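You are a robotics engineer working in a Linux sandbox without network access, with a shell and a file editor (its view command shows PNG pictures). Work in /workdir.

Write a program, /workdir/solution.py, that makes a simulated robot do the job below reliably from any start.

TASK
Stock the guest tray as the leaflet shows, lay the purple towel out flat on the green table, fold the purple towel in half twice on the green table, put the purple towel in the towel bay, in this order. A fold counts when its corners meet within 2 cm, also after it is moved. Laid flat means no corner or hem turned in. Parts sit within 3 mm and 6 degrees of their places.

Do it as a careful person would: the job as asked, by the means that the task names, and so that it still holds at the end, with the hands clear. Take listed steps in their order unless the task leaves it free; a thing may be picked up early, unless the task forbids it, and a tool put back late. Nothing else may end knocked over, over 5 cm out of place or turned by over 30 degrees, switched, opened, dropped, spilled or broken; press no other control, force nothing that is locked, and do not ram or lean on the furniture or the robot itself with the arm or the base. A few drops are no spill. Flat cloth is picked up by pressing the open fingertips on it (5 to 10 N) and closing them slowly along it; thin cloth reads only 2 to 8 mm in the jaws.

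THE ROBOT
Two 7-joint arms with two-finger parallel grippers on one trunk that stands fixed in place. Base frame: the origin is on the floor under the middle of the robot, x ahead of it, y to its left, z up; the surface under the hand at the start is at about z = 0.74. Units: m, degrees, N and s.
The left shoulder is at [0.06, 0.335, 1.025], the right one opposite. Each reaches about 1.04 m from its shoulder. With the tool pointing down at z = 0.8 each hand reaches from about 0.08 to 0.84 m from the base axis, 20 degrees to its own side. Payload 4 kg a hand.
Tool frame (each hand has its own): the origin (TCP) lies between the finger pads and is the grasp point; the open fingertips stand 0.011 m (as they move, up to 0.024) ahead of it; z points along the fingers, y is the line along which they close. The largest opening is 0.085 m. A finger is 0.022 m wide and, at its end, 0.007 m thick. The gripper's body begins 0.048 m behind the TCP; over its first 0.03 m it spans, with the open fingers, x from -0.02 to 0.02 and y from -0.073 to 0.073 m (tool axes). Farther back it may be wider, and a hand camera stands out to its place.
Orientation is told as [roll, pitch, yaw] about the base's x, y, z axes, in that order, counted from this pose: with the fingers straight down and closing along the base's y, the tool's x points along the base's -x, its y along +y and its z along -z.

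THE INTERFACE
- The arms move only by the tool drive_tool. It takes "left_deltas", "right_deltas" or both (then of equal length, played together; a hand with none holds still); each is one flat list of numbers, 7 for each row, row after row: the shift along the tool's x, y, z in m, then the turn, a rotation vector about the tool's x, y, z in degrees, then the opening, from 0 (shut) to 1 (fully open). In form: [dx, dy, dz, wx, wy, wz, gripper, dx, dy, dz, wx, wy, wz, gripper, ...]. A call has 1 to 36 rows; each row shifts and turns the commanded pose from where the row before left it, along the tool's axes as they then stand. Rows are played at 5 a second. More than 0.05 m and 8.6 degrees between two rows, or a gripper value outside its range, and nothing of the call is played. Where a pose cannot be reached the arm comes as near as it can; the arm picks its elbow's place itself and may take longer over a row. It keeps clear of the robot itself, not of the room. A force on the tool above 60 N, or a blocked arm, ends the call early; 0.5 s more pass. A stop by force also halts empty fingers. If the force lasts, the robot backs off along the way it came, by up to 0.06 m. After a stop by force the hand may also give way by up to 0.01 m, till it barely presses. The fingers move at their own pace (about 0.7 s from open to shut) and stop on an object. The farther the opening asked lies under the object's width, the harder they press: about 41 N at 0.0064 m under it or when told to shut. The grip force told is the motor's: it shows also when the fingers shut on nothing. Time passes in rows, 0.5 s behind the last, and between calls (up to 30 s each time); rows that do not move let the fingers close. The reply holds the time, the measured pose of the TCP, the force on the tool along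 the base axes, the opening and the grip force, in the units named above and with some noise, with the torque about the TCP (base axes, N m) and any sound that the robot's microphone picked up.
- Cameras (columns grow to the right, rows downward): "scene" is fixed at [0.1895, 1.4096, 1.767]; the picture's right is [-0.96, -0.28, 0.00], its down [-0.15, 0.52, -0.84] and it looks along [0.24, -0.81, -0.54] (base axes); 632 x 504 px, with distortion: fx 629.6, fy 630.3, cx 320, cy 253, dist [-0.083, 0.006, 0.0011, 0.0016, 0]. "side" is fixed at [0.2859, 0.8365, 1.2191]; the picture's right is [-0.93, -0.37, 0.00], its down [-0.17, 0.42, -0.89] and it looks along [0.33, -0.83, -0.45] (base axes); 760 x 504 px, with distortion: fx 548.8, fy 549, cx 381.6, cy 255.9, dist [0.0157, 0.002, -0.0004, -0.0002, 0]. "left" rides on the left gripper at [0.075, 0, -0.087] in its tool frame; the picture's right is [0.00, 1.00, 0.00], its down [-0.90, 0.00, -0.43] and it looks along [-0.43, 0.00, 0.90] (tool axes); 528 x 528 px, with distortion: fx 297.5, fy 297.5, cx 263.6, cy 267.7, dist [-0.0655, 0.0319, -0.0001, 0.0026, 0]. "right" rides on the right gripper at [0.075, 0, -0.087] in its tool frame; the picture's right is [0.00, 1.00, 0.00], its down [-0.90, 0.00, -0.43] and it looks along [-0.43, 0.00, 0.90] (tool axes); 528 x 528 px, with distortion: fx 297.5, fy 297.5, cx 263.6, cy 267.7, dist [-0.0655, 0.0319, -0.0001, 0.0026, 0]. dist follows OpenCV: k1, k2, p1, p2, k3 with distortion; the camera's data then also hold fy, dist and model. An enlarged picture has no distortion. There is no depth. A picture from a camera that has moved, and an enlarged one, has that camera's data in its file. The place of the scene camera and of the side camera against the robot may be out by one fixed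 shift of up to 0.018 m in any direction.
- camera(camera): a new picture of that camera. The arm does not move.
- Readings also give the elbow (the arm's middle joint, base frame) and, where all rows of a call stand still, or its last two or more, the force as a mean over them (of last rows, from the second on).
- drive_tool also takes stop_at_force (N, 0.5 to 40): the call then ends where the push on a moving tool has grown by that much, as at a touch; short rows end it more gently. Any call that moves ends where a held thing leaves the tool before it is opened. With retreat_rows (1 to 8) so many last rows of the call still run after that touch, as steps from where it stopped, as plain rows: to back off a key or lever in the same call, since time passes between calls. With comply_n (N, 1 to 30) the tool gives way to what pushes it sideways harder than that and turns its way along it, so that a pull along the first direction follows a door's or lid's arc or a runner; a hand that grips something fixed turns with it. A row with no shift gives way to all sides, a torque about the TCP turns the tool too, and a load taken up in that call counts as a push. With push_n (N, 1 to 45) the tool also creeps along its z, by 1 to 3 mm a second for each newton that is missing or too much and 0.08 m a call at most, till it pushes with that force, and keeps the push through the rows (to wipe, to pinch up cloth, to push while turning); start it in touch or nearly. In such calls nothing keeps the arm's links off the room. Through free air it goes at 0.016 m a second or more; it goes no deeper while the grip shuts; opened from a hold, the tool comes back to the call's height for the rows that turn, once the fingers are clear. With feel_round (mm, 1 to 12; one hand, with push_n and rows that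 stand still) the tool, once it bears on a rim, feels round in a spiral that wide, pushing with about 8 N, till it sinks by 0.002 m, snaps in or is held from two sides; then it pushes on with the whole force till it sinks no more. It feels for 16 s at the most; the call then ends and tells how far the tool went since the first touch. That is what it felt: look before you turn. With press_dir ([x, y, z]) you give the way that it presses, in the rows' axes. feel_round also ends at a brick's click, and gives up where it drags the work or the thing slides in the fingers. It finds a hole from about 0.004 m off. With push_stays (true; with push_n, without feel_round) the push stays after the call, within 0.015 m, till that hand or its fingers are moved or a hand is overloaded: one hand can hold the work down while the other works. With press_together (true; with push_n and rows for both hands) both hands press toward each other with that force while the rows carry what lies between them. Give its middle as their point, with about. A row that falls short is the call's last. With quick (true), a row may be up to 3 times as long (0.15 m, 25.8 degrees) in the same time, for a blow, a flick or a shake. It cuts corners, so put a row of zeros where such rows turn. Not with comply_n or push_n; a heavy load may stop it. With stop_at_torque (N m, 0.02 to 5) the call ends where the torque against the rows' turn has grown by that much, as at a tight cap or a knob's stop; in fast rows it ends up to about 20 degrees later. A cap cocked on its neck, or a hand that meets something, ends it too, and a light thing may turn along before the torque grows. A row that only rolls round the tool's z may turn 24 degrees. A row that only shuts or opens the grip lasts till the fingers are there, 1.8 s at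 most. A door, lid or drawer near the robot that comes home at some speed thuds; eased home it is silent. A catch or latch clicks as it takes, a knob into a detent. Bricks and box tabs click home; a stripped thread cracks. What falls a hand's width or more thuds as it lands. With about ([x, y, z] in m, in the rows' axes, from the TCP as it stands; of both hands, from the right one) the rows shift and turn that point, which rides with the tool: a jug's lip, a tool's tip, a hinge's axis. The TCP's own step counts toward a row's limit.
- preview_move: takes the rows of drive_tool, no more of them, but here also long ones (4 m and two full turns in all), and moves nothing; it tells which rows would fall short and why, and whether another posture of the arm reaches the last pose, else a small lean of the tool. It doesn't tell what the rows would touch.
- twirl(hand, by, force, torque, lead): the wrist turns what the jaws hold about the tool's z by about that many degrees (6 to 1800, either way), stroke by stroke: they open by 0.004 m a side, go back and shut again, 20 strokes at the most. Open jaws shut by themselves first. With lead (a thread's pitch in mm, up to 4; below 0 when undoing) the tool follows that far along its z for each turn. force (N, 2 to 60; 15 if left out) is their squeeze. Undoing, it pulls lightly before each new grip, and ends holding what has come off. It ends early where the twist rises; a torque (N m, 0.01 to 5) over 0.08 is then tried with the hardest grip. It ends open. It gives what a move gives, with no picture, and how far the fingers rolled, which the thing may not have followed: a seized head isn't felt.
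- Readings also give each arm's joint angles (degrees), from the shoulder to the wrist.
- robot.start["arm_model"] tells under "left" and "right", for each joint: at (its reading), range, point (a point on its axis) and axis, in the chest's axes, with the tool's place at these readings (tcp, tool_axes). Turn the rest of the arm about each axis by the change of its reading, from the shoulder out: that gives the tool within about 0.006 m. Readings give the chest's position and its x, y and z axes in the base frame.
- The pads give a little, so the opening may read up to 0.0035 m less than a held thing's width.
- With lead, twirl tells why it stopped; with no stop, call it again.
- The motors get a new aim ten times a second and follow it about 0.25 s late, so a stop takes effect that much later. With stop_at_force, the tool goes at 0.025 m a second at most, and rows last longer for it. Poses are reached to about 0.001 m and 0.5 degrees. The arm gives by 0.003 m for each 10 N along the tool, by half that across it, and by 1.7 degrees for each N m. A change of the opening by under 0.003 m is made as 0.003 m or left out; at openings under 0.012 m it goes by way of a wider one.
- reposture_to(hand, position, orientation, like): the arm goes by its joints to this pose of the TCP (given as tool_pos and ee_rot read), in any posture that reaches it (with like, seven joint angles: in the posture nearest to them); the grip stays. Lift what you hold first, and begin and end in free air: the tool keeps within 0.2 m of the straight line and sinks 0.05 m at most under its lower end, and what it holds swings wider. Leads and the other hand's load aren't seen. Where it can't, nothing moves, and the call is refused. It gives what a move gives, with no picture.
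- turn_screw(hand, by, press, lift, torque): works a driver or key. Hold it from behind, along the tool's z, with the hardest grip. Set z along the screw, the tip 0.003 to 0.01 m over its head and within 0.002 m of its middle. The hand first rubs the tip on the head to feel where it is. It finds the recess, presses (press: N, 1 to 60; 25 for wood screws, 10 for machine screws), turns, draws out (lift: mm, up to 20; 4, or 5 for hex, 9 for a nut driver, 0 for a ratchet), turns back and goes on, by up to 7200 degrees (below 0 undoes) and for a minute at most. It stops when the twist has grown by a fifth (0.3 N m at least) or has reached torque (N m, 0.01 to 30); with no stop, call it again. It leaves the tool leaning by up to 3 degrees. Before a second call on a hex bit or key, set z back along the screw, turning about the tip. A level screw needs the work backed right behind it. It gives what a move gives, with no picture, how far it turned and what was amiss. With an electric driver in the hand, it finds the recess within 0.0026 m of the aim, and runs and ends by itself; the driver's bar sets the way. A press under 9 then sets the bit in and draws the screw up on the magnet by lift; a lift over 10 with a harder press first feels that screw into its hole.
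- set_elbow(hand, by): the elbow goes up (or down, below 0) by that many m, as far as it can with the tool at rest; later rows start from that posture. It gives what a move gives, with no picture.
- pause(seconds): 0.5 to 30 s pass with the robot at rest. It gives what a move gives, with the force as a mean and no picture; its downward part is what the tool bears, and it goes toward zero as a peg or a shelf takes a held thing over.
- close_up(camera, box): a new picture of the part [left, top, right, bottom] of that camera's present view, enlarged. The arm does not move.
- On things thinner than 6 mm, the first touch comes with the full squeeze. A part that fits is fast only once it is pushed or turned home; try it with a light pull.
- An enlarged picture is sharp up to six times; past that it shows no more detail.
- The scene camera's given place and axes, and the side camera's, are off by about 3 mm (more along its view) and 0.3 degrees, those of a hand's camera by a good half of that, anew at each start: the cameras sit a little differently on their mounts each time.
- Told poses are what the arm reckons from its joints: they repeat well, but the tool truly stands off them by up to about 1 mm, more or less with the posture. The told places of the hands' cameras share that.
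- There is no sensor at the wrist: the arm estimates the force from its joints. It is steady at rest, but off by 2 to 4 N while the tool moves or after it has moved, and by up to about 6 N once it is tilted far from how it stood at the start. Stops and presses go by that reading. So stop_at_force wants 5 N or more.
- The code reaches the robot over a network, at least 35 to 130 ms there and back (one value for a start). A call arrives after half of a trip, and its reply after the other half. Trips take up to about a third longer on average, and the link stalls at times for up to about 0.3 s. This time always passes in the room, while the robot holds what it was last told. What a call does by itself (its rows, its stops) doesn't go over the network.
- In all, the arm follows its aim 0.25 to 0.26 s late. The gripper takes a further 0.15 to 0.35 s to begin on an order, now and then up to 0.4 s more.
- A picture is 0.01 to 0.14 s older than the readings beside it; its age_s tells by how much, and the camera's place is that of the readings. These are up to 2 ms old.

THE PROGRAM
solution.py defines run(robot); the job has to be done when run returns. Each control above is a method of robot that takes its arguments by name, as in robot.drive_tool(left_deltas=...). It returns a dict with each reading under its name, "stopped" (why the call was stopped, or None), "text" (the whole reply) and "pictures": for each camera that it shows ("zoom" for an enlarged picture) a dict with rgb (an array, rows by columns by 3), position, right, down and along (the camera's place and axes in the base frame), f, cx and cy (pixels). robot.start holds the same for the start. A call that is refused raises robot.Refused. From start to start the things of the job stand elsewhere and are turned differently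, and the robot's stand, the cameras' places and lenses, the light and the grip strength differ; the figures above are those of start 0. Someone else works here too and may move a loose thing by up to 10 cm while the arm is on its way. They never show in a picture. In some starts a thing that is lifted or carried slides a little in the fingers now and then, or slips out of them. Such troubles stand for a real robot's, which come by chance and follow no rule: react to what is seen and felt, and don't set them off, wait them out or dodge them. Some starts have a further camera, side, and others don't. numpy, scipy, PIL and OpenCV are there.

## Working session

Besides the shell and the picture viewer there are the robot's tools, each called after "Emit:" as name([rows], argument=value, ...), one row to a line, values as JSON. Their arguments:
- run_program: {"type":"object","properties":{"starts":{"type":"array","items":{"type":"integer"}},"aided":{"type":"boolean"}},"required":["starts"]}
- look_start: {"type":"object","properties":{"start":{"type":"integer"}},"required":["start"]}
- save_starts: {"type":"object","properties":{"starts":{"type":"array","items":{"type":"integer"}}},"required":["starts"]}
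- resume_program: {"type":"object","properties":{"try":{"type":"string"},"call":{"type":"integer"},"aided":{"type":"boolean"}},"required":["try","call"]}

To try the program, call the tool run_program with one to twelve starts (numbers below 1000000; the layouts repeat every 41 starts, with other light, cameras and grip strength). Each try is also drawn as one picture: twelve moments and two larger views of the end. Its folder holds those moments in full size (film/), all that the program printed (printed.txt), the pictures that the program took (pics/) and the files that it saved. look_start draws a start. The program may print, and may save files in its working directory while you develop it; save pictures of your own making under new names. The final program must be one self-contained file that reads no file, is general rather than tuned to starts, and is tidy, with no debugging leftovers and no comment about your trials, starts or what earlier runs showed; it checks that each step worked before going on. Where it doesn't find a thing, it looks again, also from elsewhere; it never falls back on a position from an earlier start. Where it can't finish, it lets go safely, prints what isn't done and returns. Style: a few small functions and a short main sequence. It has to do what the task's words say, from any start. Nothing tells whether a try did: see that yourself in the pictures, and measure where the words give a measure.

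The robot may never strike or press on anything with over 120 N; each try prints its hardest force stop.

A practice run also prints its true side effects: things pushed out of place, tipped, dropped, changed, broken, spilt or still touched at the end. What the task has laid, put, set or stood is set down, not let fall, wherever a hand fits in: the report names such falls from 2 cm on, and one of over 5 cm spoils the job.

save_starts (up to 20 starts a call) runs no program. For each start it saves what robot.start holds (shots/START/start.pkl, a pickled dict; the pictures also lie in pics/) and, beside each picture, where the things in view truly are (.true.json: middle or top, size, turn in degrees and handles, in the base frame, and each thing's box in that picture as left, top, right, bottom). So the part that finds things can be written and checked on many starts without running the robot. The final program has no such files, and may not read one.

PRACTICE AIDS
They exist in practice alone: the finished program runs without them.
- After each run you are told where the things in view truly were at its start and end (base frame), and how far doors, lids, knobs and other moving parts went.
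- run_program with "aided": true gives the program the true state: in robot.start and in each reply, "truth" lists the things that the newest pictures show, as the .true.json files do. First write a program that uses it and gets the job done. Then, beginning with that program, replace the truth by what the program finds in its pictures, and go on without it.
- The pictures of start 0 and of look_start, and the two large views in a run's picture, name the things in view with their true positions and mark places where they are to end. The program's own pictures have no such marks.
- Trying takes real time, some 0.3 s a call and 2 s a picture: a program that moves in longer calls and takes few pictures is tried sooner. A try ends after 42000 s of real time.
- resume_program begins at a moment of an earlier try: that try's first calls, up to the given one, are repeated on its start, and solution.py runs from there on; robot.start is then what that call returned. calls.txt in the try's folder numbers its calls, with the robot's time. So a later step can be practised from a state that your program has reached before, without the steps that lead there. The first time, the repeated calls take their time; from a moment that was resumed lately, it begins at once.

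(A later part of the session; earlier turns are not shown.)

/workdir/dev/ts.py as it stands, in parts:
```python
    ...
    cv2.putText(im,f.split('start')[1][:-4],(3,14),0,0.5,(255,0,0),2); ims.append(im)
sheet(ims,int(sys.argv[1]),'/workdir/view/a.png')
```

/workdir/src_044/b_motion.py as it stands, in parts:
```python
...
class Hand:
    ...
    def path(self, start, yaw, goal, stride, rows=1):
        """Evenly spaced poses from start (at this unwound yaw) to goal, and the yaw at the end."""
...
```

View /workdir/runs/044_start161/film.png

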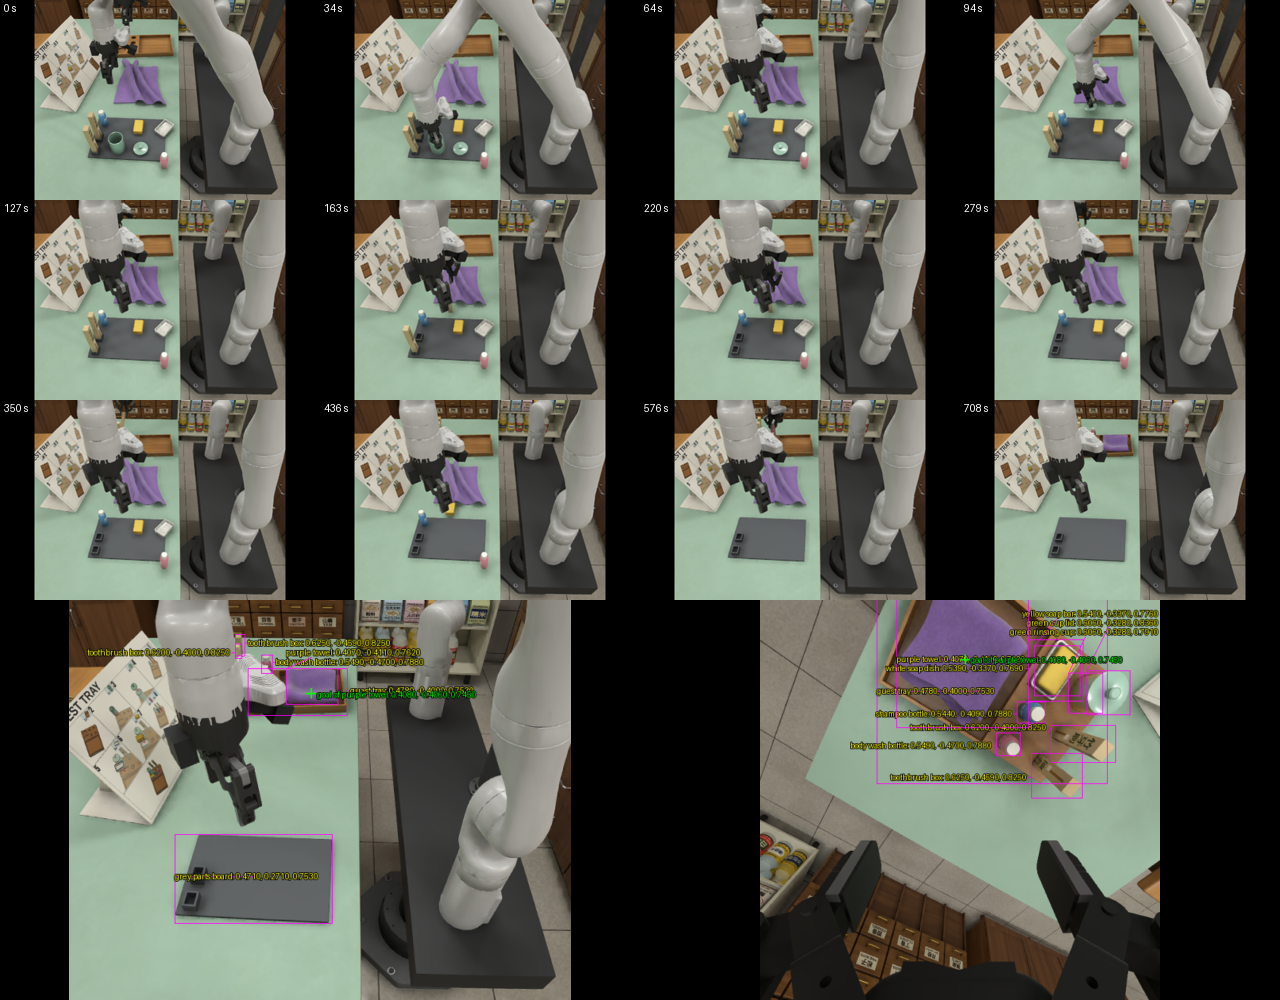

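```bash
cd /workdir && cat > dev/ps.py <<'E'
# sheet of a run's own pictures: ps.py RUN_start COLS first [last] [size]
import sys,glob,cv2,numpy as np,os
d,cols,a=sys.argv[1],int(sys.argv[2]),int(sys.argv[3]); b=int(sys.argv[4]) if len(sys.argv)>4 else 9999; S=int(sys.argv[5]) if len(sys.argv)>5 else 300
fs=[f for f in sorted(glob.glob(f'/workdir/runs/{d}/pics/*.png')) if a<=int(os.path.basename(f)[:3])<=b]
ims=[]
for f in fs:
    im=cv2.resize(cv2.imread(f),(S,S),interpolation=cv2.INTER_AREA); cv2.putText(im,os.path.basename(f)[:-4],(3,14),0,0.5,(0,255,255),1); ims.append(im)
while len(ims)%cols: ims.append(np.zeros((S,S,3),np.uint8))
cv2.imwrite('/workdir/view/a.png',np.vstack([np.hstack(ims[i:i+cols]) for i in range(0,len(ims),cols)]))
print(len(fs))
E
python3 dev/ps.py 044_start161 5 316 999 300
```

```text
28
```

View /workdir/view/a.png

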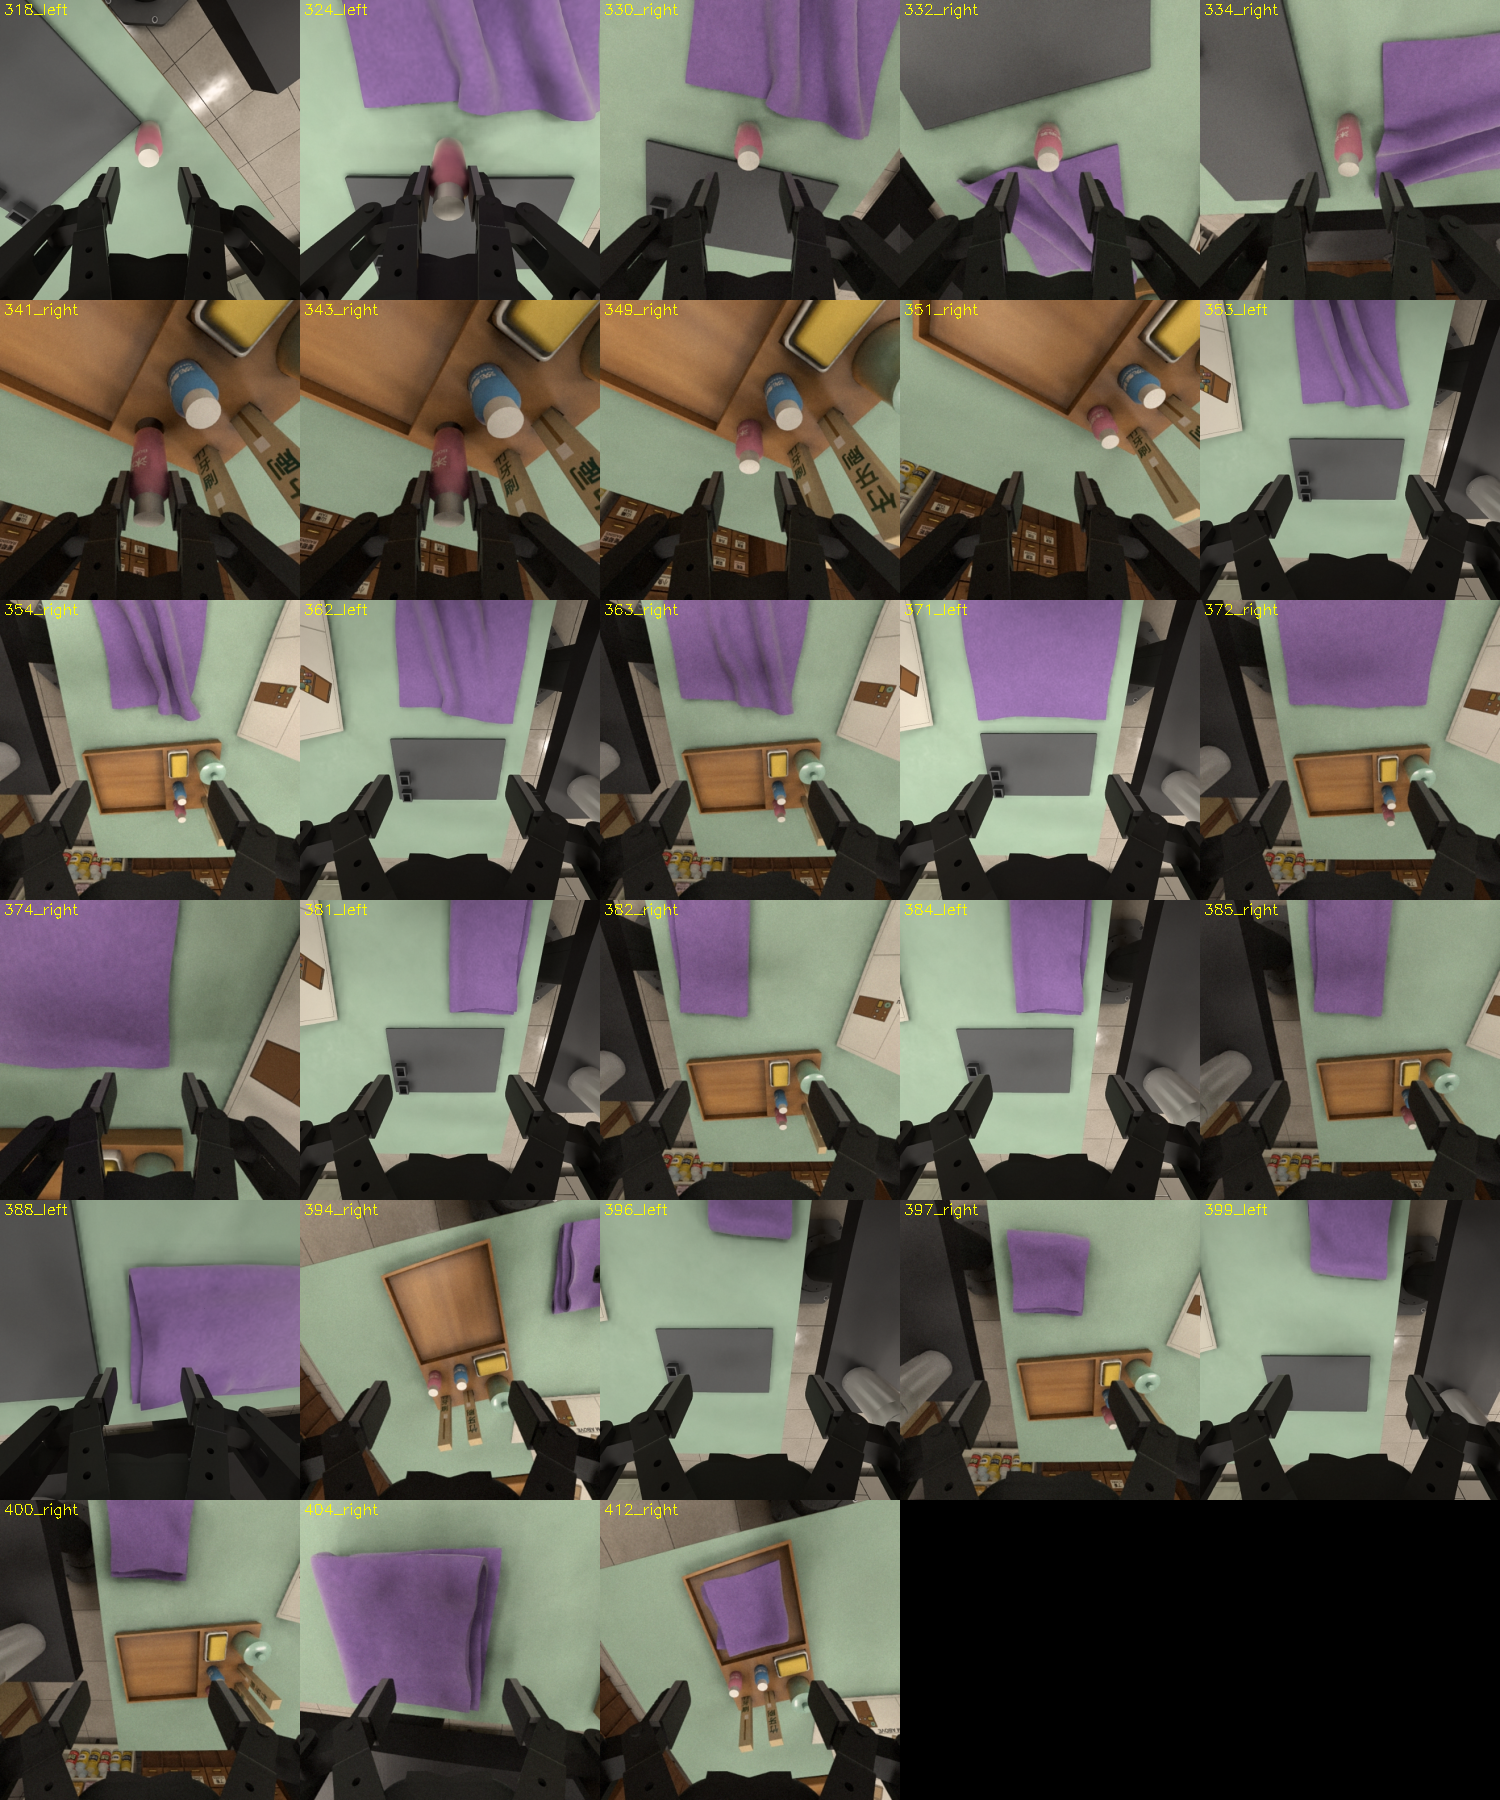

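```bash
cd /workdir && cat dev/fl.py dev/st.py; python3 dev/st.py 037 040 041 042; cat dev/lib.py | head -40
```

```text
# fold log: absolute motion of corners through the folds
import sys,re,glob,numpy as np
for d in sorted(glob.glob(f'/workdir/runs/{sys.argv[1]}_start*')):
    L=open(d+'/log.txt').read().split('\n'); ev=[]
    for a,b in zip(L,L[1:]):
        m=re.search(r'TOWEL (\w+)',a)
        if m and 'true' in b: ev.append((m.group(1),np.array(eval(re.search(r'true (\[\[.*\]\])',b).group(1))),re.findall(r"'(?:left|right)', ([0-9.]+)",a)))
    print('#',d.split('/')[-1])
    for i,e in enumerate(ev):
        if e[0]=='turned' and i+1<len(ev):
            c0=ev[i-2][1]; two=len(ev[i-1][2])==2; right=(c0[2]-c0[1])*[1,1,0]; right=right/np.linalg.norm(right); ax=np.array([np.cross(right,[0,0,1]),right,[0,0,1]]).T
            f=lambda q:str(np.int32(np.round(q)).tolist()).replace(' ','')
            if two: print(' f1 w',ev[i-1][2],'B,C onward: pinch',f(((ev[i-1][1]-c0)@ax)[1:3,0]),'turn',f(((e[1]-c0)@ax)[1:3,0]),'rel',f(((ev[i+1][1]-c0)@ax)[1:3,0]),'| A-B0,D-C0 held',f((e[1][[0,3]]-c0[1:3])@ax[:,:2]),'end',f((ev[i+1][1][[0,3]]-c0[1:3])@ax[:,:2]))
            else: print(' f2 w',ev[i-1][2],'pinch AB',f((ev[i-1][1]-c0)[:2]@ax),'held-C0',f((e[1]-c0[2])@ax),'end-C0',f((ev[i+1][1]-c0[2])@ax[:,:2]))
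    # pairwise spreads before and after the stow, in the packet's axes
    for name in ('look','stowed'):
        e=[x for x in ev if x[0]==name][-1:]
        if e:
            c=e[0][1]; D=np.linalg.norm(c[:,None,:2]-c[None,:,:2],axis=-1); print(' ',name,'AB CD AD BC AC BD',np.int32(np.round([D[0,1],D[2,3],D[0,3],D[1,2],D[0,2],D[1,3]])).tolist(),'z',(c[:,2]-740).tolist(),end='')
    print(''.join('\n  '+l[:200] for l in L if 'stopped' in l or 'Trouble' in l))
# corner offsets (toward near edge, toward open end) relative to C, before and after the stow
import sys,re,glob,numpy as np
B=[];A=[]
for run in sys.argv[1:]:
  for d in sorted(glob.glob(f'/workdir/runs/{run}_start*')):
    T=open(d+'/log.txt').read(); L=T.split('\n'); ev=[]
    for a,b in zip(L,L[1:]):
        m=re.search(r'TOWEL (\w+)',a)
        if m and 'true' in b: ev.append((m.group(1),np.array(eval(re.search(r'true (\[\[.*\]\])',b).group(1))),a))
    lk=[e for e in ev if e[0]=='look'][-1:]; st=[e for e in ev if e[0]=='stowed'][-1:]; m=re.findall(r'outward \[(.*)\]',T)
    if not(lk and st and m): continue
    c=np.array(eval(re.search(r'(\[\[.*\]\])',lk[0][2]).group(1)),float); o=c[2:].mean(0)-c[:2].mean(0); o/=np.linalg.norm(o)
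    o2=np.array(list(map(float,m[-1].split())))[:2]
    f=lambda q,o:(q[:,:2]-q[2,:2])@np.array([[o[1],-o[0]],o]).T
    b,a=f(lk[0][1],o),f(st[0][1],o2); B.append(b); A.append(a)
    s=lambda q:' '.join('%3d,%3d'%tuple(np.round(x)) for x in q[[0,1,3]])
    print(d.split('/')[-1].ljust(12),'before A B D',s(b),'| after',s(a),'| change',s(a-b))
B=np.array(B);A=np.array(A)
for n,q in(('before',B),('after',A),('change',A-B)):
    for p in('AB','DC','AD','BC'):
        x=q[:,'ABCD'.index(p[0])]-q[:,'ABCD'.index(p[1])]; print(n,p,np.round(x.mean(0),1),np.round(x.std(0),1),end=' | ')
    print()
037_start26  before A B D   2,  4  -4,  3   1,  0 | after   1, 14   2,  5   1, 10 | change  -1,  9   6,  2   0, 10
037_start27  before A B D   6, 12   3,  1   1,  4 | after   1, 15   1,  5  -3, 13 | change  -5,  3  -2,  4  -4,  9
037_start36  before A B D   4,  5   0,  0  -1,  4 | after   9,  8   8,  0  -1, 10 | change   5,  3   8,  0   0,  6
037_start39  before A B D  -1, 20 -12, 21   1,  9 | after   5, 10  -4,  9   4, 11 | change   6,-10   8,-12   3,  2
040_start28  before A B D  10, 13   4,  7   5,  4 | after  11, 10   8,  4   7, -7 | change   1, -4   4, -3   2,-11
040_start30  before A B D  -1, 15  -6,  8   1,  5 | after  -5, 17  -9, 10  -8,  7 | change  -4,  2  -3,  2  -9,  2
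040_start31  before A B D   1,  4   9, -2  -1,  3 | after   0, 10  12,  2  -3,  8 | change   0,  6   3,  4  -2,  6
040_start33  before A B D   3, 17  -7, 12  -1,  8 | after   2, 13  -5,  9  -6, 13 | change   0, -4   2, -3  -5,  4
040_start34  before A B D   7,  8   2, -7   3,  0 | after   2, 11   0, -1  -2, 11 | change  -5,  3  -2,  6  -5, 11
040_start35  before A B D   5, 18  -2, 15   0,  6 | after   3, 19  -4, 21  -1, 11 | change  -2,  1  -2,  6  -1,  5
040_start40  before A B D   5,  4   1,  0  -1,  4 | after   0, 15  -3, 10  -8, 14 | change  -5, 11  -4, 10  -7, 10
041_start1   before A B D   0,  2   2,  0   1,  1 | after   3,  5  12, -3   2, 10 | change   3,  3  10, -3   1,  9
041_start12  before A B D   3, 13  -7,  9   1,  6 | after  -6, 12 -13,  8  -8,  9 | change  -9, -1  -6, -1  -9,  3
041_start14  before A B D   2,  0  -4,  0  -9,  3 | after  -1, 12  -3,  8 -14, 14 | change  -3, 12   1,  8  -5, 11
041_start16  before A B D   9, -3   2, -7   1,  3 | after   9,  3   6, -4  -3, 12 | change   0,  7   4,  3  -4,  9
041_start17  before A B D  -3, 12   0, -6   2,  5 | after  -9, 20  -2,  2  -8, 13 | change  -7,  8  -2,  8 -10,  8
041_start6   before A B D   8,  1   5,-12   1,  4 | after   6,  8   5, -4  -2, 11 | change  -2,  7   0,  8  -3,  7
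041_start9   before A B D   9,  6  11, -8   9, -2 | after   1, 11   6, -3   0, 11 | change  -8,  5  -6,  5  -9, 12
042_start18  before A B D   8,  1   0,  1  -1,  0 | after   0, 14   0,  6  -9, 12 | change  -8, 12   0,  5  -8, 12
042_start19  before A B D  11, -6  10,-19   6, -3 | after   3,  4   5, -5   1,  8 | change  -8, 10  -5, 14  -5, 11
042_start21  before A B D  16,-13  17,-19   7, -2 | after   8, -3   9, -9   1, -1 | change  -9, 10  -8,  9  -6,  1
042_start23  before A B D  11, -5   1,-10   4, -3 | after   9,  3   3, -3   1,  6 | change  -2,  7   2,  7  -4,  9
042_start25  before A B D   3,  0  -5,  0  -4,  4 | after   4, 12   0, 10  -1,  7 | change   1, 12   5, 10   3,  3
before AB [4.1 6.1] [4.8 5.2] | before DC [1.1 2.8] [3.6 3.3] | before AD [3.9 2.8] [4.  6.1] | before BC [ 1.  -0.5] [6.6 9.6] | 
after AB [0.9 7.1] [5.2 4.2] | after DC [-2.6  9.2] [4.7 4.7] | after AD [5.  1.3] [3.9 5.4] | after BC [1.5 3.4] [6.3 6.7] | 
change AB [-3.2  1. ] [2.  3.2] | change DC [-3.7  6.4] [3.8 5.1] | change AD [ 1.1 -1.5] [2.2 5.2] | change BC [0.5 3.9] [4.8 5.5] | 
import sys,glob,types
sys.path.insert(0,'/workdir/dev')
from common import load,truth,sheet,label
import pickle, time
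exec(''.join(open(f).read() for f in sorted(glob.glob('/workdir/src/*.py'))))
np.set_printoptions(precision=4,suppress=True,linewidth=200)
def draw(view,items,scale=2,crop=None,im=None):
    im=cv2.resize(np.uint8(np.clip(view.rgb,0,1)*255),None,fx=scale,fy=scale,interpolation=cv2.INTER_CUBIC)
    for shape,frame in items:
        p,n,r=outline(shape,frame,view)
        for (u,v),s in zip(view.project(p),view.sees(p)):
            if abs(u)<2000 and abs(v)<2000: cv2.circle(im,(int(round((u+.5)*scale-.5)),int(round((v+.5)*scale-.5))),1 if scale>2 else 0,(255,0,0) if s else (0,0,255),-1)
    if crop is not None:
        c,h=crop; u,v=(view.project(c)*scale).astype(int); h=int(h*scale)
        im=cv2.copyMakeBorder(im,h,h,h,h,cv2.BORDER_CONSTANT); u=np.clip(u,0,im.shape[1]-2*h); v=np.clip(v,0,im.shape[0]-2*h); im=im[v:v+2*h,u:u+2*h]
    return im
def balance(v,g=None):
    g=np.float32((0.6,0.75,0.66)/v.table_colour()) if g is None else g
    v.rgb=v.rgb*g; return g
def show(T): 
    return '%s yaw %.2f tilt %.2f'%(np.round(T[:3,3]*1000,2),heading(T[:3,0]),angle_between(T[:3,2],Z))
def toolof(d,h): return pose(d[h+'_tool_pos'],Rotation.from_euler('xyz',d[h+'_ee_rot'],degrees=True).as_matrix()@DOWN)
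def survey_views(s,run='013'):
    P=pickle.load(open(f'runs/{run}_start{s}/survey.pkl','rb')); d=load(s); V={}
    for h in('left','right'):
        shots=[(d['pictures'][h],toolof(d,h),JAWS)]+[(p,p['tool'],p['width']) for p in P if p['hand']==h]
        m=camera_mount(shots); g=(0.6,0.75,0.66)/np.median([View(*x,m).table_colour() for x in shots],0)
        V[h]=[View(*x,m,g) for x in shots]; V[h+'m']=m
    return V
NAMES={'green rinsing cup':CUP,'green cup lid':LID,'toothbrush box':BOX,'white soap dish':DISH,'yellow soap bar':SOAP,'shampoo bottle':BLUE_BOTTLE,'body wash bottle':PINK_BOTTLE,'guest tray':TRAY,'leaflet':LEAFLET}
class FakeRobot:
    class Refused(Exception): pass
def loadscene(f):
    d=pickle.load(open(f,'rb')); r=FakeRobot(); r.start=d['latest']; sc=Scene(Arms(r))
    for t,(n,F,lost,seated) in zip([sc.tray,sc.board,sc.leaflet,*sc.parts],d['things']):
        t.frame,t.lost=F,lost
        if seated is not None: t.seated=seated
    sc.holders=[Thing('holder',HOLDER,F) for F in d['holders']]
    N=GRID.shape[0]*GRID.shape[1]; sc.table,sc.bare,sc.towel=[np.unpackbits(m)[:N].reshape(GRID.shape[:2])>0 for m in d['maps']]
    sc.mounts={h:d['mounts'][h.name] for h in sc.arms.hands}; sc.balances={h:d['balances'][h.name] for h in sc.arms.hands}
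```

```bash
cd /workdir && python3 dev/ps.py 044_start155 6 333 999 250
```

```text
23
```

View /workdir/view/a.png

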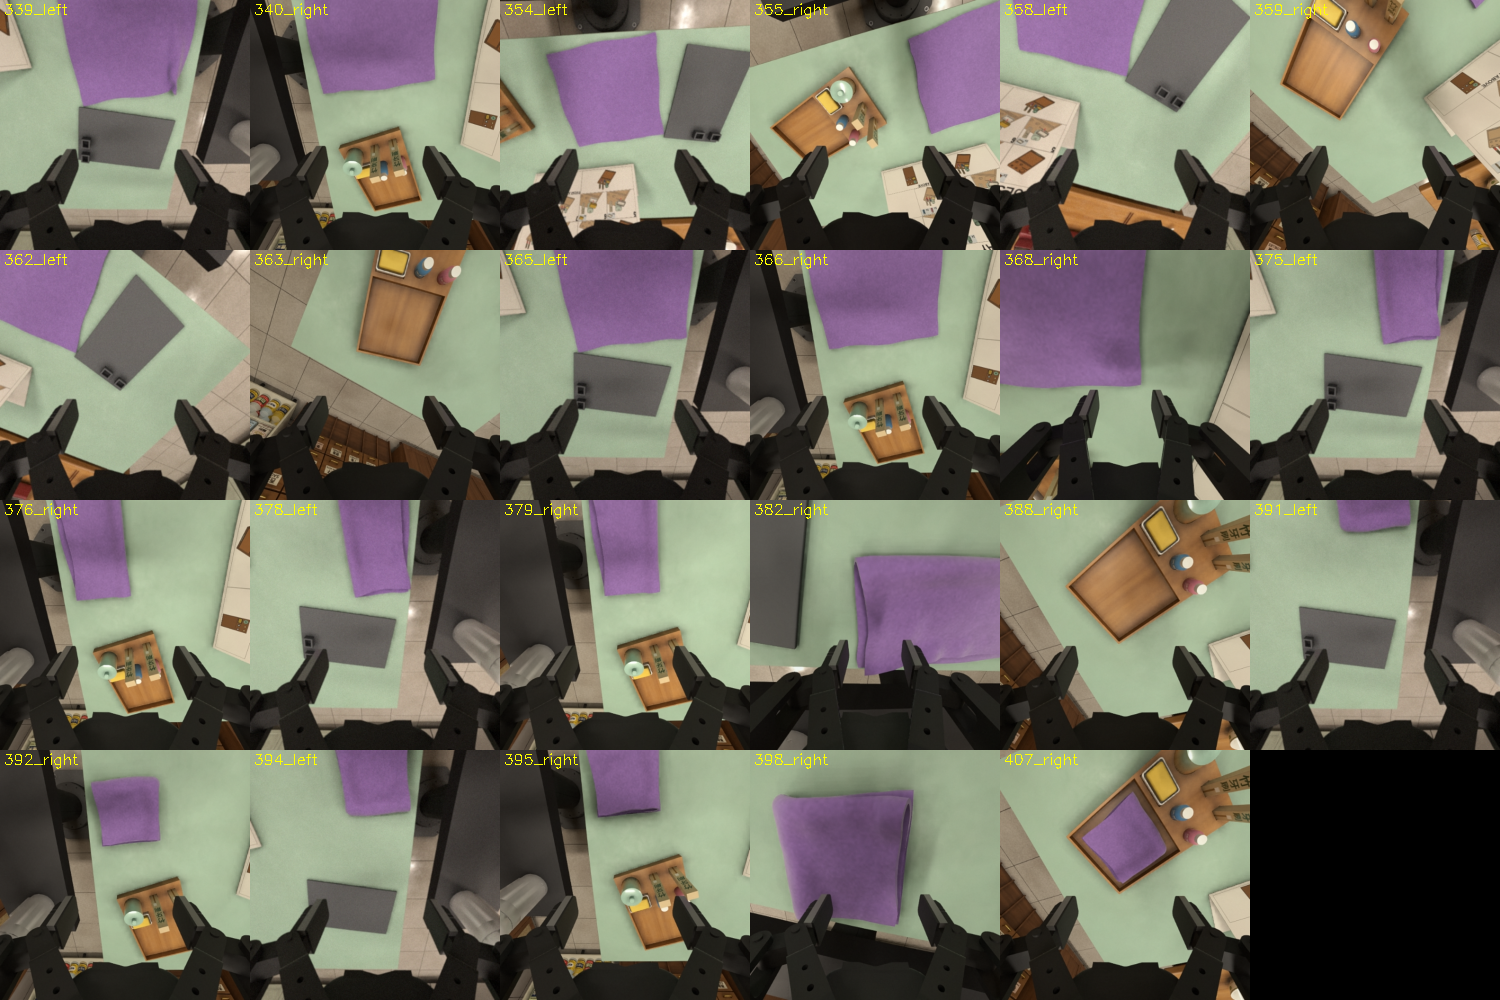

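```bash
cd /workdir && python3 dev/ps.py 044_start155 4 290 341 380; cat runs/044_start155/pics/339_left.json | head -30; python3 dev/fl.py 041; python3 dev/fl.py 042
```

```text
13
{"position": [0.4532, 0.1168, 1.1465], "right": [-1.0, 0.0002, 0.0017], "down": [0.001, 0.9031, 0.4294], "along": [-0.0015, 0.4294, -0.9031], "f": 297.5, "cx": 263.6, "cy": 267.7, "fy": 297.5, "dist": [-0.0655, 0.0319, -0.0001, 0.0026, 0], "model": "radial", "age_s": 0.021}# 041_start1
 f1 w ['0.0043', '0.0043'] B,C onward: pinch [0,-2] turn [0,-1] rel [0,1] | A-B0,D-C0 held [[-46,16],[-45,3]] end [[-2,11],[-1,3]]
 f2 w ['0.0076'] pinch AB [[-8,10,16],[-22,2,-2]] held-C0 [[-3,-14,48],[-15,-82,25],[0,2,0],[-1,2,14]] end-C0 [[0,3],[2,1],[0,1],[1,2]]
  look AB CD AD BC AC BD [3, 1, 1, 2, 2, 1] z [14, 20, 3, 9]  stowed AB CD AD BC AC BD [12, 10, 4, 12, 6, 16] z [19, 23, 8, 13]
  [51 110 325] Trouble: Trouble('the fingers missed the lid')
# 041_start12
 f1 w ['0.006', '0.0044'] B,C onward: pinch [0,0] turn [0,2] rel [0,3] | A-B0,D-C0 held [[-44,11],[-42,7]] end [[4,6],[-1,8]]
 f2 w ['0.0068'] pinch AB [[-11,1,10],[-27,0,-2]] held-C0 [[1,-25,61],[-18,-73,28],[0,0,0],[-3,5,18]] end-C0 [[3,12],[-7,8],[0,-1],[1,5]]
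  look AB CD AD BC AC BD [11, 6, 7, 11, 13, 9] z [13, 23, 3, 8]  stowed AB CD AD BC AC BD [8, 12, 3, 16, 14, 6] z [15, 30, 8, 10]
# 041_start14
 f1 w ['0.0043', '0.0063'] B,C onward: pinch [-2,0] turn [-2,3] rel [-3,3] | A-B0,D-C0 held [[-45,11],[-45,7]] end [[0,8],[-8,6]]
 f2 w ['0.0073'] pinch AB [[-4,8,12],[-28,3,0]] held-C0 [[2,-28,56],[-23,-82,32],[1,0,0],[-11,4,18]] end-C0 [[4,1],[-2,1],[2,1],[-7,4]]
  look AB CD AD BC AC BD [6, 9, 11, 4, 2, 6] z [12, 22, 3, 11]  stowed AB CD AD BC AC BD [4, 20, 13, 8, 12, 13] z [17, 24, 8, 13]
  [171 346 981] Trouble: Trouble('the fingers missed the soap')
  [308 606 1866] Trouble: Trouble('the towel is not folded in half')
# 041_start16
 f1 w ['0.0053', '0.0056'] B,C onward: pinch [-1,0] turn [-1,0] rel [-1,2] | A-B0,D-C0 held [[-43,12],[-44,5]] end [[2,9],[0,3]]
 f2 w ['0.0083'] pinch AB [[-11,5,11],[-26,3,0]] held-C0 [[6,-30,54],[-20,-91,23],[1,1,0],[0,4,14]] end-C0 [[10,-3],[3,-6],[1,1],[2,4]]
  look AB CD AD BC AC BD [8, 3, 11, 7, 10, 10] z [12, 22, 3, 10]  stowed AB CD AD BC AC BD [8, 12, 15, 7, 10, 18] z [17, 26, 8, 13]
  [230 410 1173] stopped: stopped in row 8 (left hand): the held thing left the tool; the commanded pose is now the measured one []
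  [230 410 1173] Trouble: Trouble('stopped in row 8 (left hand): the held thing left the tool; the commanded pose is now the measured one')
  [298 527 1487] stopped: stopped in row 10 (right hand): the held thing left the tool; the commanded pose is now the measured one []
  [298 527 1487] Trouble: Trouble('stopped in row 10 (right hand): the held thing left the tool; the commanded pose is now the measured one')
# 041_start17
 f1 w ['0.0063', '0.0046'] B,C onward: pinch [0,-1] turn [0,-1] rel [-1,1] | A-B0,D-C0 held [[-46,9],[-44,1]] end [[-2,7],[-1,5]]
 f2 w ['0.0084'] pinch AB [[-20,71,19],[-29,5,0]] held-C0 [[-29,-1,43],[-25,-88,35],[0,0,0],[-1,3,18]] end-C0 [[-2,12],[0,-6],[0,0],[2,5]]
  look AB CD AD BC AC BD [18, 5, 8, 6, 12, 11] z [12, 27, 3, 10]  stowed AB CD AD BC AC BD [19, 15, 7, 3, 22, 12] z [13, 28, 8, 10]
  [17 38 109] Trouble: Trouble('the cup is no longer where it was')
# 041_start6
 f1 w ['0.0049', '0.0046'] B,C onward: pinch [0,0] turn [0,1] rel [-2,2] | A-B0,D-C0 held [[-44,11],[-41,4]] end [[-3,6],[0,4]]
 f2 w ['0.0076'] pinch AB [[-7,4,8],[-24,2,-5]] held-C0 [[5,-22,53],[-11,-83,25],[1,1,0],[-1,2,18]] end-C0 [[9,1],[6,-12],[1,0],[2,4]]
  look AB CD AD BC AC BD [13, 4, 8, 13, 8, 16] z [12, 20, 3, 9]  stowed AB CD AD BC AC BD [12, 11, 9, 6, 10, 17] z [17, 25, 8, 14]
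# 041_start9
 f1 w ['0.0044', '0.0044'] B,C onward: pinch [0,-4] turn [0,-3] rel [2,-3] | A-B0,D-C0 held [[-45,11],[-42,1]] end [[-1,6],[4,1]]
 f2 w ['0.0073'] pinch AB [[-7,8,9],[-21,3,0]] held-C0 [[5,-28,62],[-8,-85,23],[0,0,0],[7,-3,15]] end-C0 [[9,6],[11,-8],[0,0],[9,-2]]
  look AB CD AD BC AC BD [14, 9, 8, 14, 11, 6] z [13, 25, 3, 8]  stowed AB CD AD BC AC BD [15, 11, 1, 6, 11, 14] z [18, 29, 8, 13]
  [175 363 1058] Trouble: Trouble('the soap is no longer where it was')
# 042_start18
 f1 w ['0.0077', '0.0044'] B,C onward: pinch [-1,0] turn [-1,1] rel [-1,2] | A-B0,D-C0 held [[-44,14],[-42,0]] end [[-6,12],[-2,1]]
 f2 w ['0.0083'] pinch AB [[0,4,3],[-38,16,21]] held-C0 [[6,-25,54],[-35,-85,39],[1,0,0],[-3,-1,17]] end-C0 [[9,1],[1,1],[1,0],[0,0]]
  look AB CD AD BC AC BD [8, 1, 9, 1, 8, 1] z [13, 25, 3, 9]  stowed AB CD AD BC AC BD [7, 15, 9, 6, 14, 11] z [15, 28, 8, 11]
  [32 70 336] Trouble: Trouble('injected slip')
  [115 234 999] Trouble: Trouble('injected slip')
  [153 306 1271] Trouble: Trouble('injected slip')
  [234 466 1983] Trouble: Trouble('injected slip')
  [255 498 2137] Trouble: Trouble('injected slip')
  [307 587 2491] Trouble: Trouble('injected slip')
  [377 723 2932] Trouble: Trouble('injected slip')
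# 042_start19
 f1 w ['0.0059', '0.0053'] B,C onward: pinch [0,-2] turn [0,-2] rel [1,-1] | A-B0,D-C0 held [[-41,7],[-42,-1]] end [[1,4],[3,-3]]
 f2 w ['0.0067'] pinch AB [[-6,11,4],[-21,5,0]] held-C0 [[11,-35,52],[-6,-87,23],[0,0,0],[5,-4,11]] end-C0 [[10,-7],[9,-20],[0,0],[6,-4]]
  look AB CD AD BC AC BD [13, 7, 5, 22, 12, 16] z [12, 27, 3, 8]  stowed AB CD AD BC AC BD [9, 8, 4, 7, 5, 14] z [19, 29, 8, 14]
  [63 127 562] stopped: stopped in row 6 (right hand): the held thing left the tool; the commanded pose is now the measured one []
  [63 127 562] Trouble: Trouble('stopped in row 6 (right hand): the held thing left the tool; the commanded pose is now the measured one')
  [134 258 1078] Trouble: Trouble('injected slip')
  [154 288 1199] Trouble: Trouble('injected slip')
  [260 500 2173] Trouble: Trouble('the shampoo lies the other way round')
  [277 523 2281] Trouble: Trouble('the shampoo lies the other way round')
  [314 587 2498] Trouble: Trouble('injected slip')
# 042_start21
 f1 w ['0.0047', '0.0039'] B,C onward: pinch [-1,-1] turn [-4,-1] rel [-3,-1] | A-B0,D-C0 held [[-46,13],[-42,3]] end [[-8,8],[2,2]]
 f2 w ['0.0074'] pinch AB [[-3,8,9],[-25,3,0]] held-C0 [[10,-31,50],[-23,-104,26],[0,0,0],[4,-2,17]] end-C0 [[15,-14],[16,-20],[0,0],[7,-2]]
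  look AB CD AD BC AC BD [6, 7, 14, 25, 21, 20] z [12, 23, 3, 11]  stowed AB CD AD BC AC BD [7, 1, 7, 13, 8, 12] z [18, 30, 8, 14]
  [21 42 199] Trouble: Trouble('injected slip')
  [43 86 405] Trouble: Trouble('injected slip')
  [139 274 1154] Trouble: Trouble('injected slip')
  [153 294 1274] Trouble: Trouble('neither hand can get at the toothbrush box')
  [184 381 1538] Trouble: Trouble('injected slip')
  [369 735 3014] Trouble: Trouble('injected slip')
  [406 801 3164] Trouble: Trouble('injected slip')
# 042_start22

  [51 104 491] Trouble: Trouble('injected slip')
  [69 143 651] Trouble: Trouble('the lid is no longer where it was')
  [87 191 823] Trouble: Trouble('the lid is no longer where it was')
  [105 237 987] Trouble: Trouble('the lid is no longer where it was')
  [120 256 1127] Trouble: Trouble('neither hand can get at the lid')
  [137 312 1265] Trouble: Trouble('the lid is no longer where it was')
  [155 349 1391] Trouble: Trouble('the lid lies the other way round')
  [173 387 1532] Trouble: Trouble('the lid is no longer where it was')
  [190 427 1704] Trouble: Trouble('the lid is no longer where it was')
  [208 470 1893] Trouble: Trouble('the lid is no longer where it was')
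  [226 516 2107] Trouble: Trouble('the lid is no longer where it was')
  [244 557 2286] Trouble: Trouble('the lid is no longer where it was')
# 042_start23
 f1 w ['0.0041', '0.0043'] B,C onward: pinch [-8,-2] turn [-8,-2] rel [-8,-2] | A-B0,D-C0 held [[-45,13],[-44,-1]] end [[0,11],[0,-2]]
 f2 w ['0.0075'] pinch AB [[-1,23,17],[-31,8,0]] held-C0 [[9,-29,59],[-13,-81,33],[1,0,0],[3,-3,16]] end-C0 [[12,-5],[2,-10],[1,0],[5,-3]]
  look AB CD AD BC AC BD [11, 5, 7, 10, 12, 8] z [12, 25, 3, 8]  stowed AB CD AD BC AC BD [8, 6, 9, 4, 9, 9] z [17, 29, 8, 14]
  [34 84 370] Trouble: Trouble('injected slip')
  [49 106 526] Trouble: Trouble('the cup is not to be seen')
  [62 143 628] Trouble: Trouble('neither hand can get at the cup')
  [78 201 788] Trouble: Trouble('the cup is no longer where it was')
  [96 251 953] Trouble: Trouble('the cup is no longer where it was')
  [111 271 1103] Trouble: Trouble('the cup is not to be seen')
  [174 410 1554] Trouble: Trouble('injected slip')
  [355 774 3035] Trouble: Trouble('injected slip')
# 042_start25
 f1 w ['0.0043', '0.0068'] B,C onward: pinch [0,0] turn [1,0] rel [0,1] | A-B0,D-C0 held [[-39,12],[-45,2]] end [[5,13],[-7,3]]
 f2 w ['0.0076'] pinch AB [[-5,26,27],[-33,9,0]] held-C0 [[1,-26,60],[-23,-80,25],[0,0,0],[-7,4,19]] end-C0 [[4,0],[-4,0],[1,0],[-3,4]]
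  look AB CD AD BC AC BD [8, 6, 8, 5, 3, 4] z [12, 24, 3, 10]  stowed AB CD AD BC AC BD [5, 7, 7, 10, 13, 3] z [14, 24, 8, 11]
  [62 120 527] stopped: stopped in row 11 (right hand): the held thing left the tool; the commanded pose is now the measured one []
  [62 120 527] Trouble: Trouble('stopped in row 11 (right hand): the held thing left the tool; the commanded pose is now the measured one')
  [95 184 742] Trouble: Trouble('injected slip')
  [176 343 1368] Trouble: Trouble('injected slip')
  [237 479 1970] Trouble: Trouble('injected slip')
  [271 545 2274] Trouble: Trouble('injected slip')
  [326 645 2605] Trouble: Trouble('injected slip')
  [350 681 2735] Trouble: Trouble('injected slip')
  [420 799 3122] Trouble: Trouble('injected slip')
# 042_start29

  [58 103 464] stopped: stopped in row 6 (left hand): the held thing left the tool; the commanded pose is now the measured one []
  [58 103 464] Trouble: Trouble('stopped in row 6 (left hand): the held thing left the tool; the commanded pose is now the measured one')
  [80 135 572] stopped: stopped in row 11 (left hand): the held thing left the tool; the commanded pose is now the measured one []
  [80 135 572] Trouble: Trouble('stopped in row 11 (left hand): the held thing left the tool; the commanded pose is now the measured one')
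  [95 151 691] Trouble: Trouble('neither hand can get at the lid')
  [113 218 858] Trouble: Trouble('the lid is no longer where it was')
  [128 238 993] Trouble: Trouble('neither hand can get at the lid')
  [141 269 1097] Trouble: Trouble('neither hand can get at the lid')
  [154 297 1194] Trouble: Trouble('neither hand can get at the lid')
  [167 327 1289] Trouble: Trouble('neither hand can get at the lid')
  [180 356 1381] Trouble: Trouble('neither hand can get at the lid')
  [193 383 1494] Trouble: Trouble('neither hand can get at the lid')
  [209 431 1646] Trouble: Trouble('the lid is no longer where it was')
  [224 449 1792] Trouble: Trouble('neither hand can get at the lid')
```

View /workdir/view/a.png

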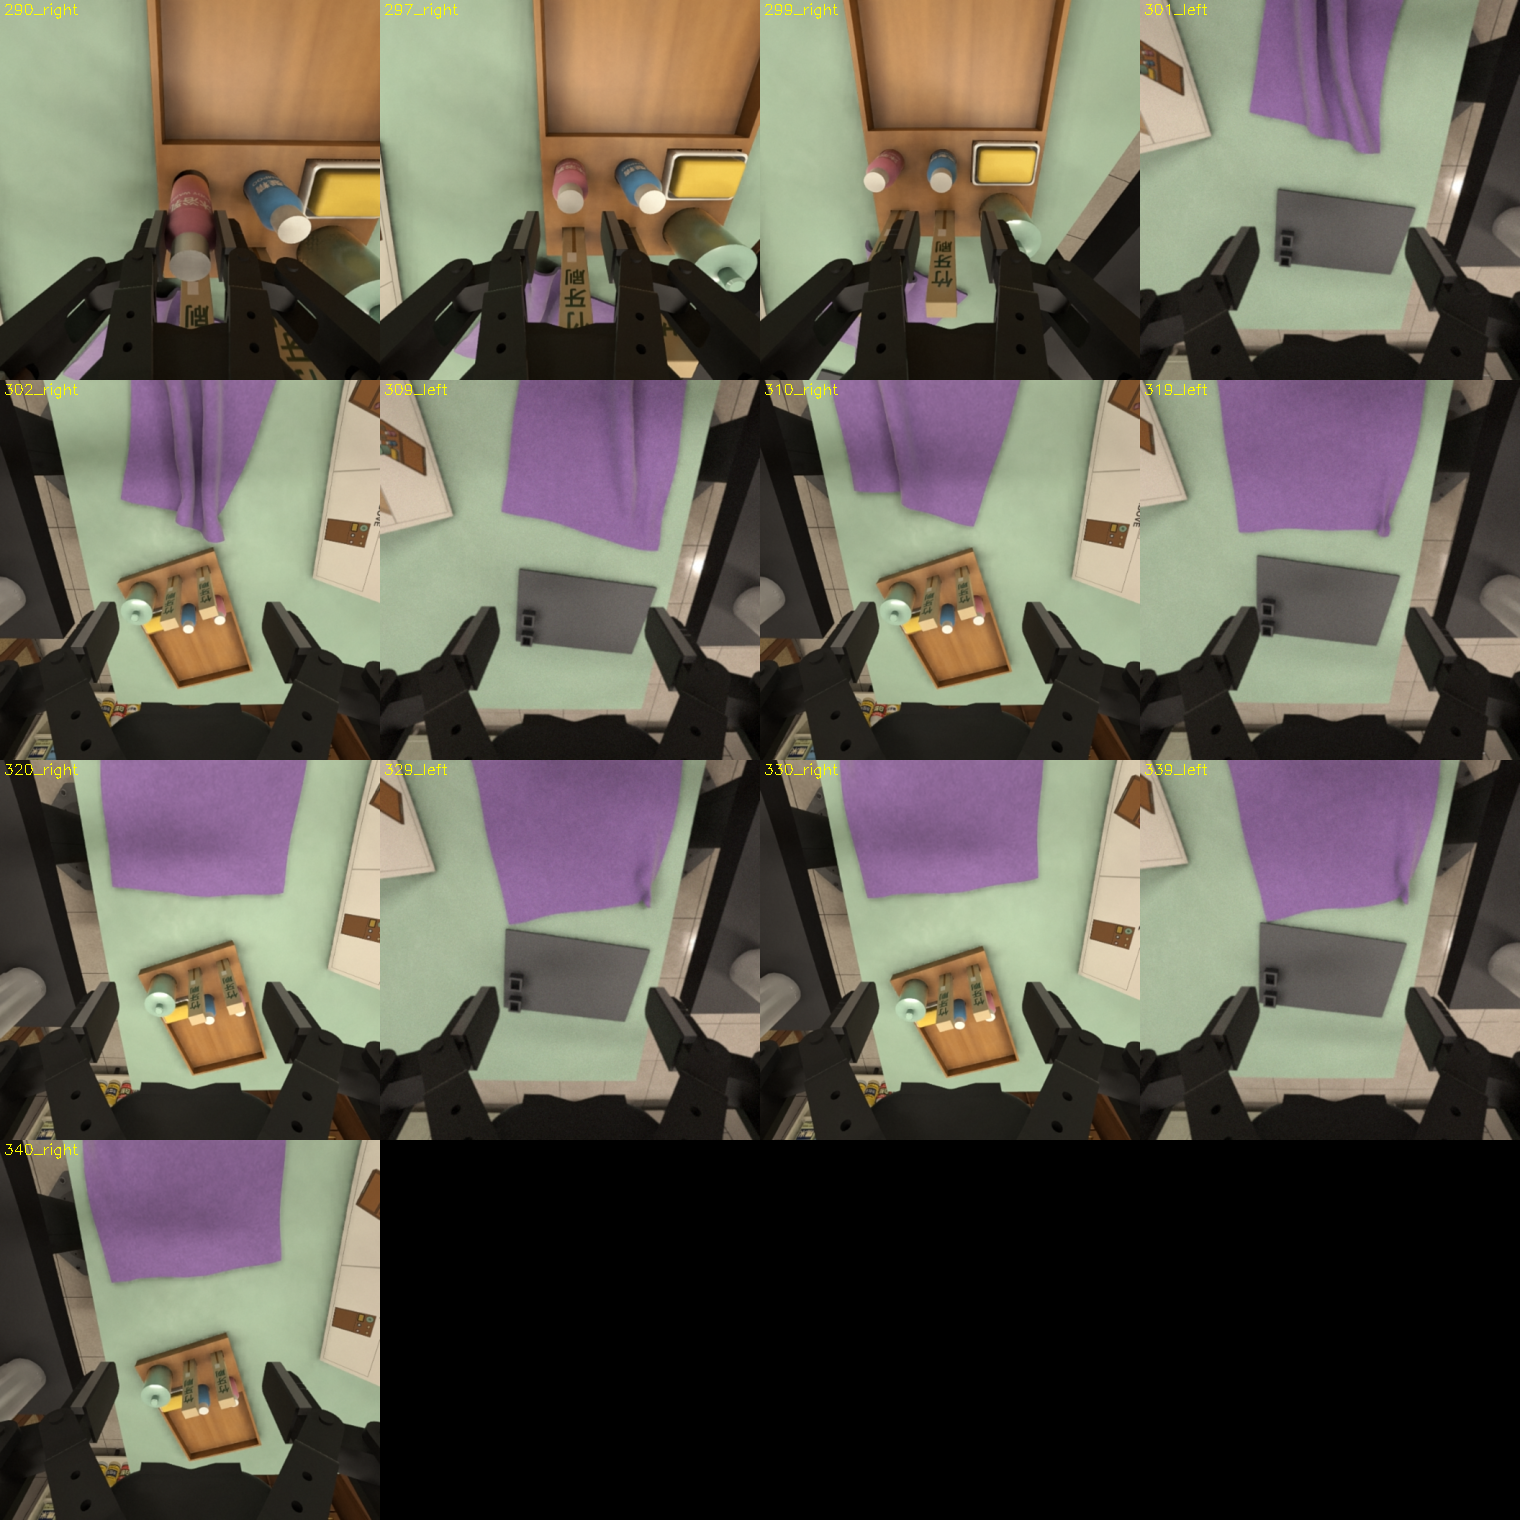

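```bash
cd /workdir && grep -n 'TOWEL\|end$' runs/042_start21/log.txt | cut -c1-90; for d in 042_start21 042_start19 037_start39 041_start12 040_start35 041_start1; do ls runs/$d/t*look*.jpg | tail -3; done > /tmp/l.txt; cat dev/ts.py; python3 dev/ts.py 3 $(cat /tmp/l.txt); ls runs/042_start21/pics | tail -12
```

```text
318:[455 869 3341] TOWEL look [[758, 148], [498, 191], [509, -97], [705, -155]] [263 288 2
321:[458 876 3385] TOWEL pinched [('left', 0.0066, [-4.9, 1.3, 6.2], array([0.5511, 0.1333
323:[459 880 3426] TOWEL laid 
325:[460 884 3455] TOWEL let go 
327:[463 886 3463] TOWEL look [[714, 187], [399, 181], [410, -122], [726, -126]] [315 303 
330:[467 894 3509] TOWEL pinched [('left', 0.0047, [-1.5, -2.1, 8.2], array([0.6704, 0.166
332:[468 898 3543] TOWEL turned 
334:[469 902 3568] TOWEL let go 
336:[475 906 3579] TOWEL look [[557, 178], [402, 187], [404, -123], [562, -138]] [155 310 
339:[480 917 3635] TOWEL pinched [('left', 0.0074, [-1.4, 3.8, 7.2], array([0.4804, 0.1372
341:[481 921 3670] TOWEL turned 
343:[482 925 3691] TOWEL let go 
346:[490 933 3711] TOWEL look [[570, 22], [408, 37], [412, -122], [561, -134]] [162 159 14
350:[495 944 3779] TOWEL pinched [('right', 0.0133, [0.9, -3.0, 5.2], array([ 0.4775, -0.0
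352:[496 947 3817] TOWEL lifted 
354:[497 955 3902] TOWEL over 
356:[498 958 3935] TOWEL in 
358:[499 961 3963] TOWEL let go 
362:[501 967 3977] TOWEL stowed [[602, -362], [492, -469], [603, -596], [717, -484]] [152 
365:[502 970 3981] end
# sheet of towel dev pictures: python3 dev/ts.py cols files...
import sys; sys.path.insert(0,'/workdir/dev')
from common import *
ims=[]
for f in sys.argv[2:]:
    im=cv2.imread(f)[...,::-1]; s=min(1,416/im.shape[1],330/im.shape[0]); im=np.ascontiguousarray(cv2.resize(im,None,fx=s,fy=s,interpolation=cv2.INTER_AREA))
    cv2.putText(im,f.split('start')[1][:-4],(3,14),0,0.5,(255,0,0),2); ims.append(im)
sheet(ims,int(sys.argv[1]),'/workdir/view/a.png')
533_left.json
533_left.png
534_right.json
534_right.png
536_left.json
536_left.png
537_right.json
537_right.png
540_right.json
540_right.png
549_right.json
549_right.png
```

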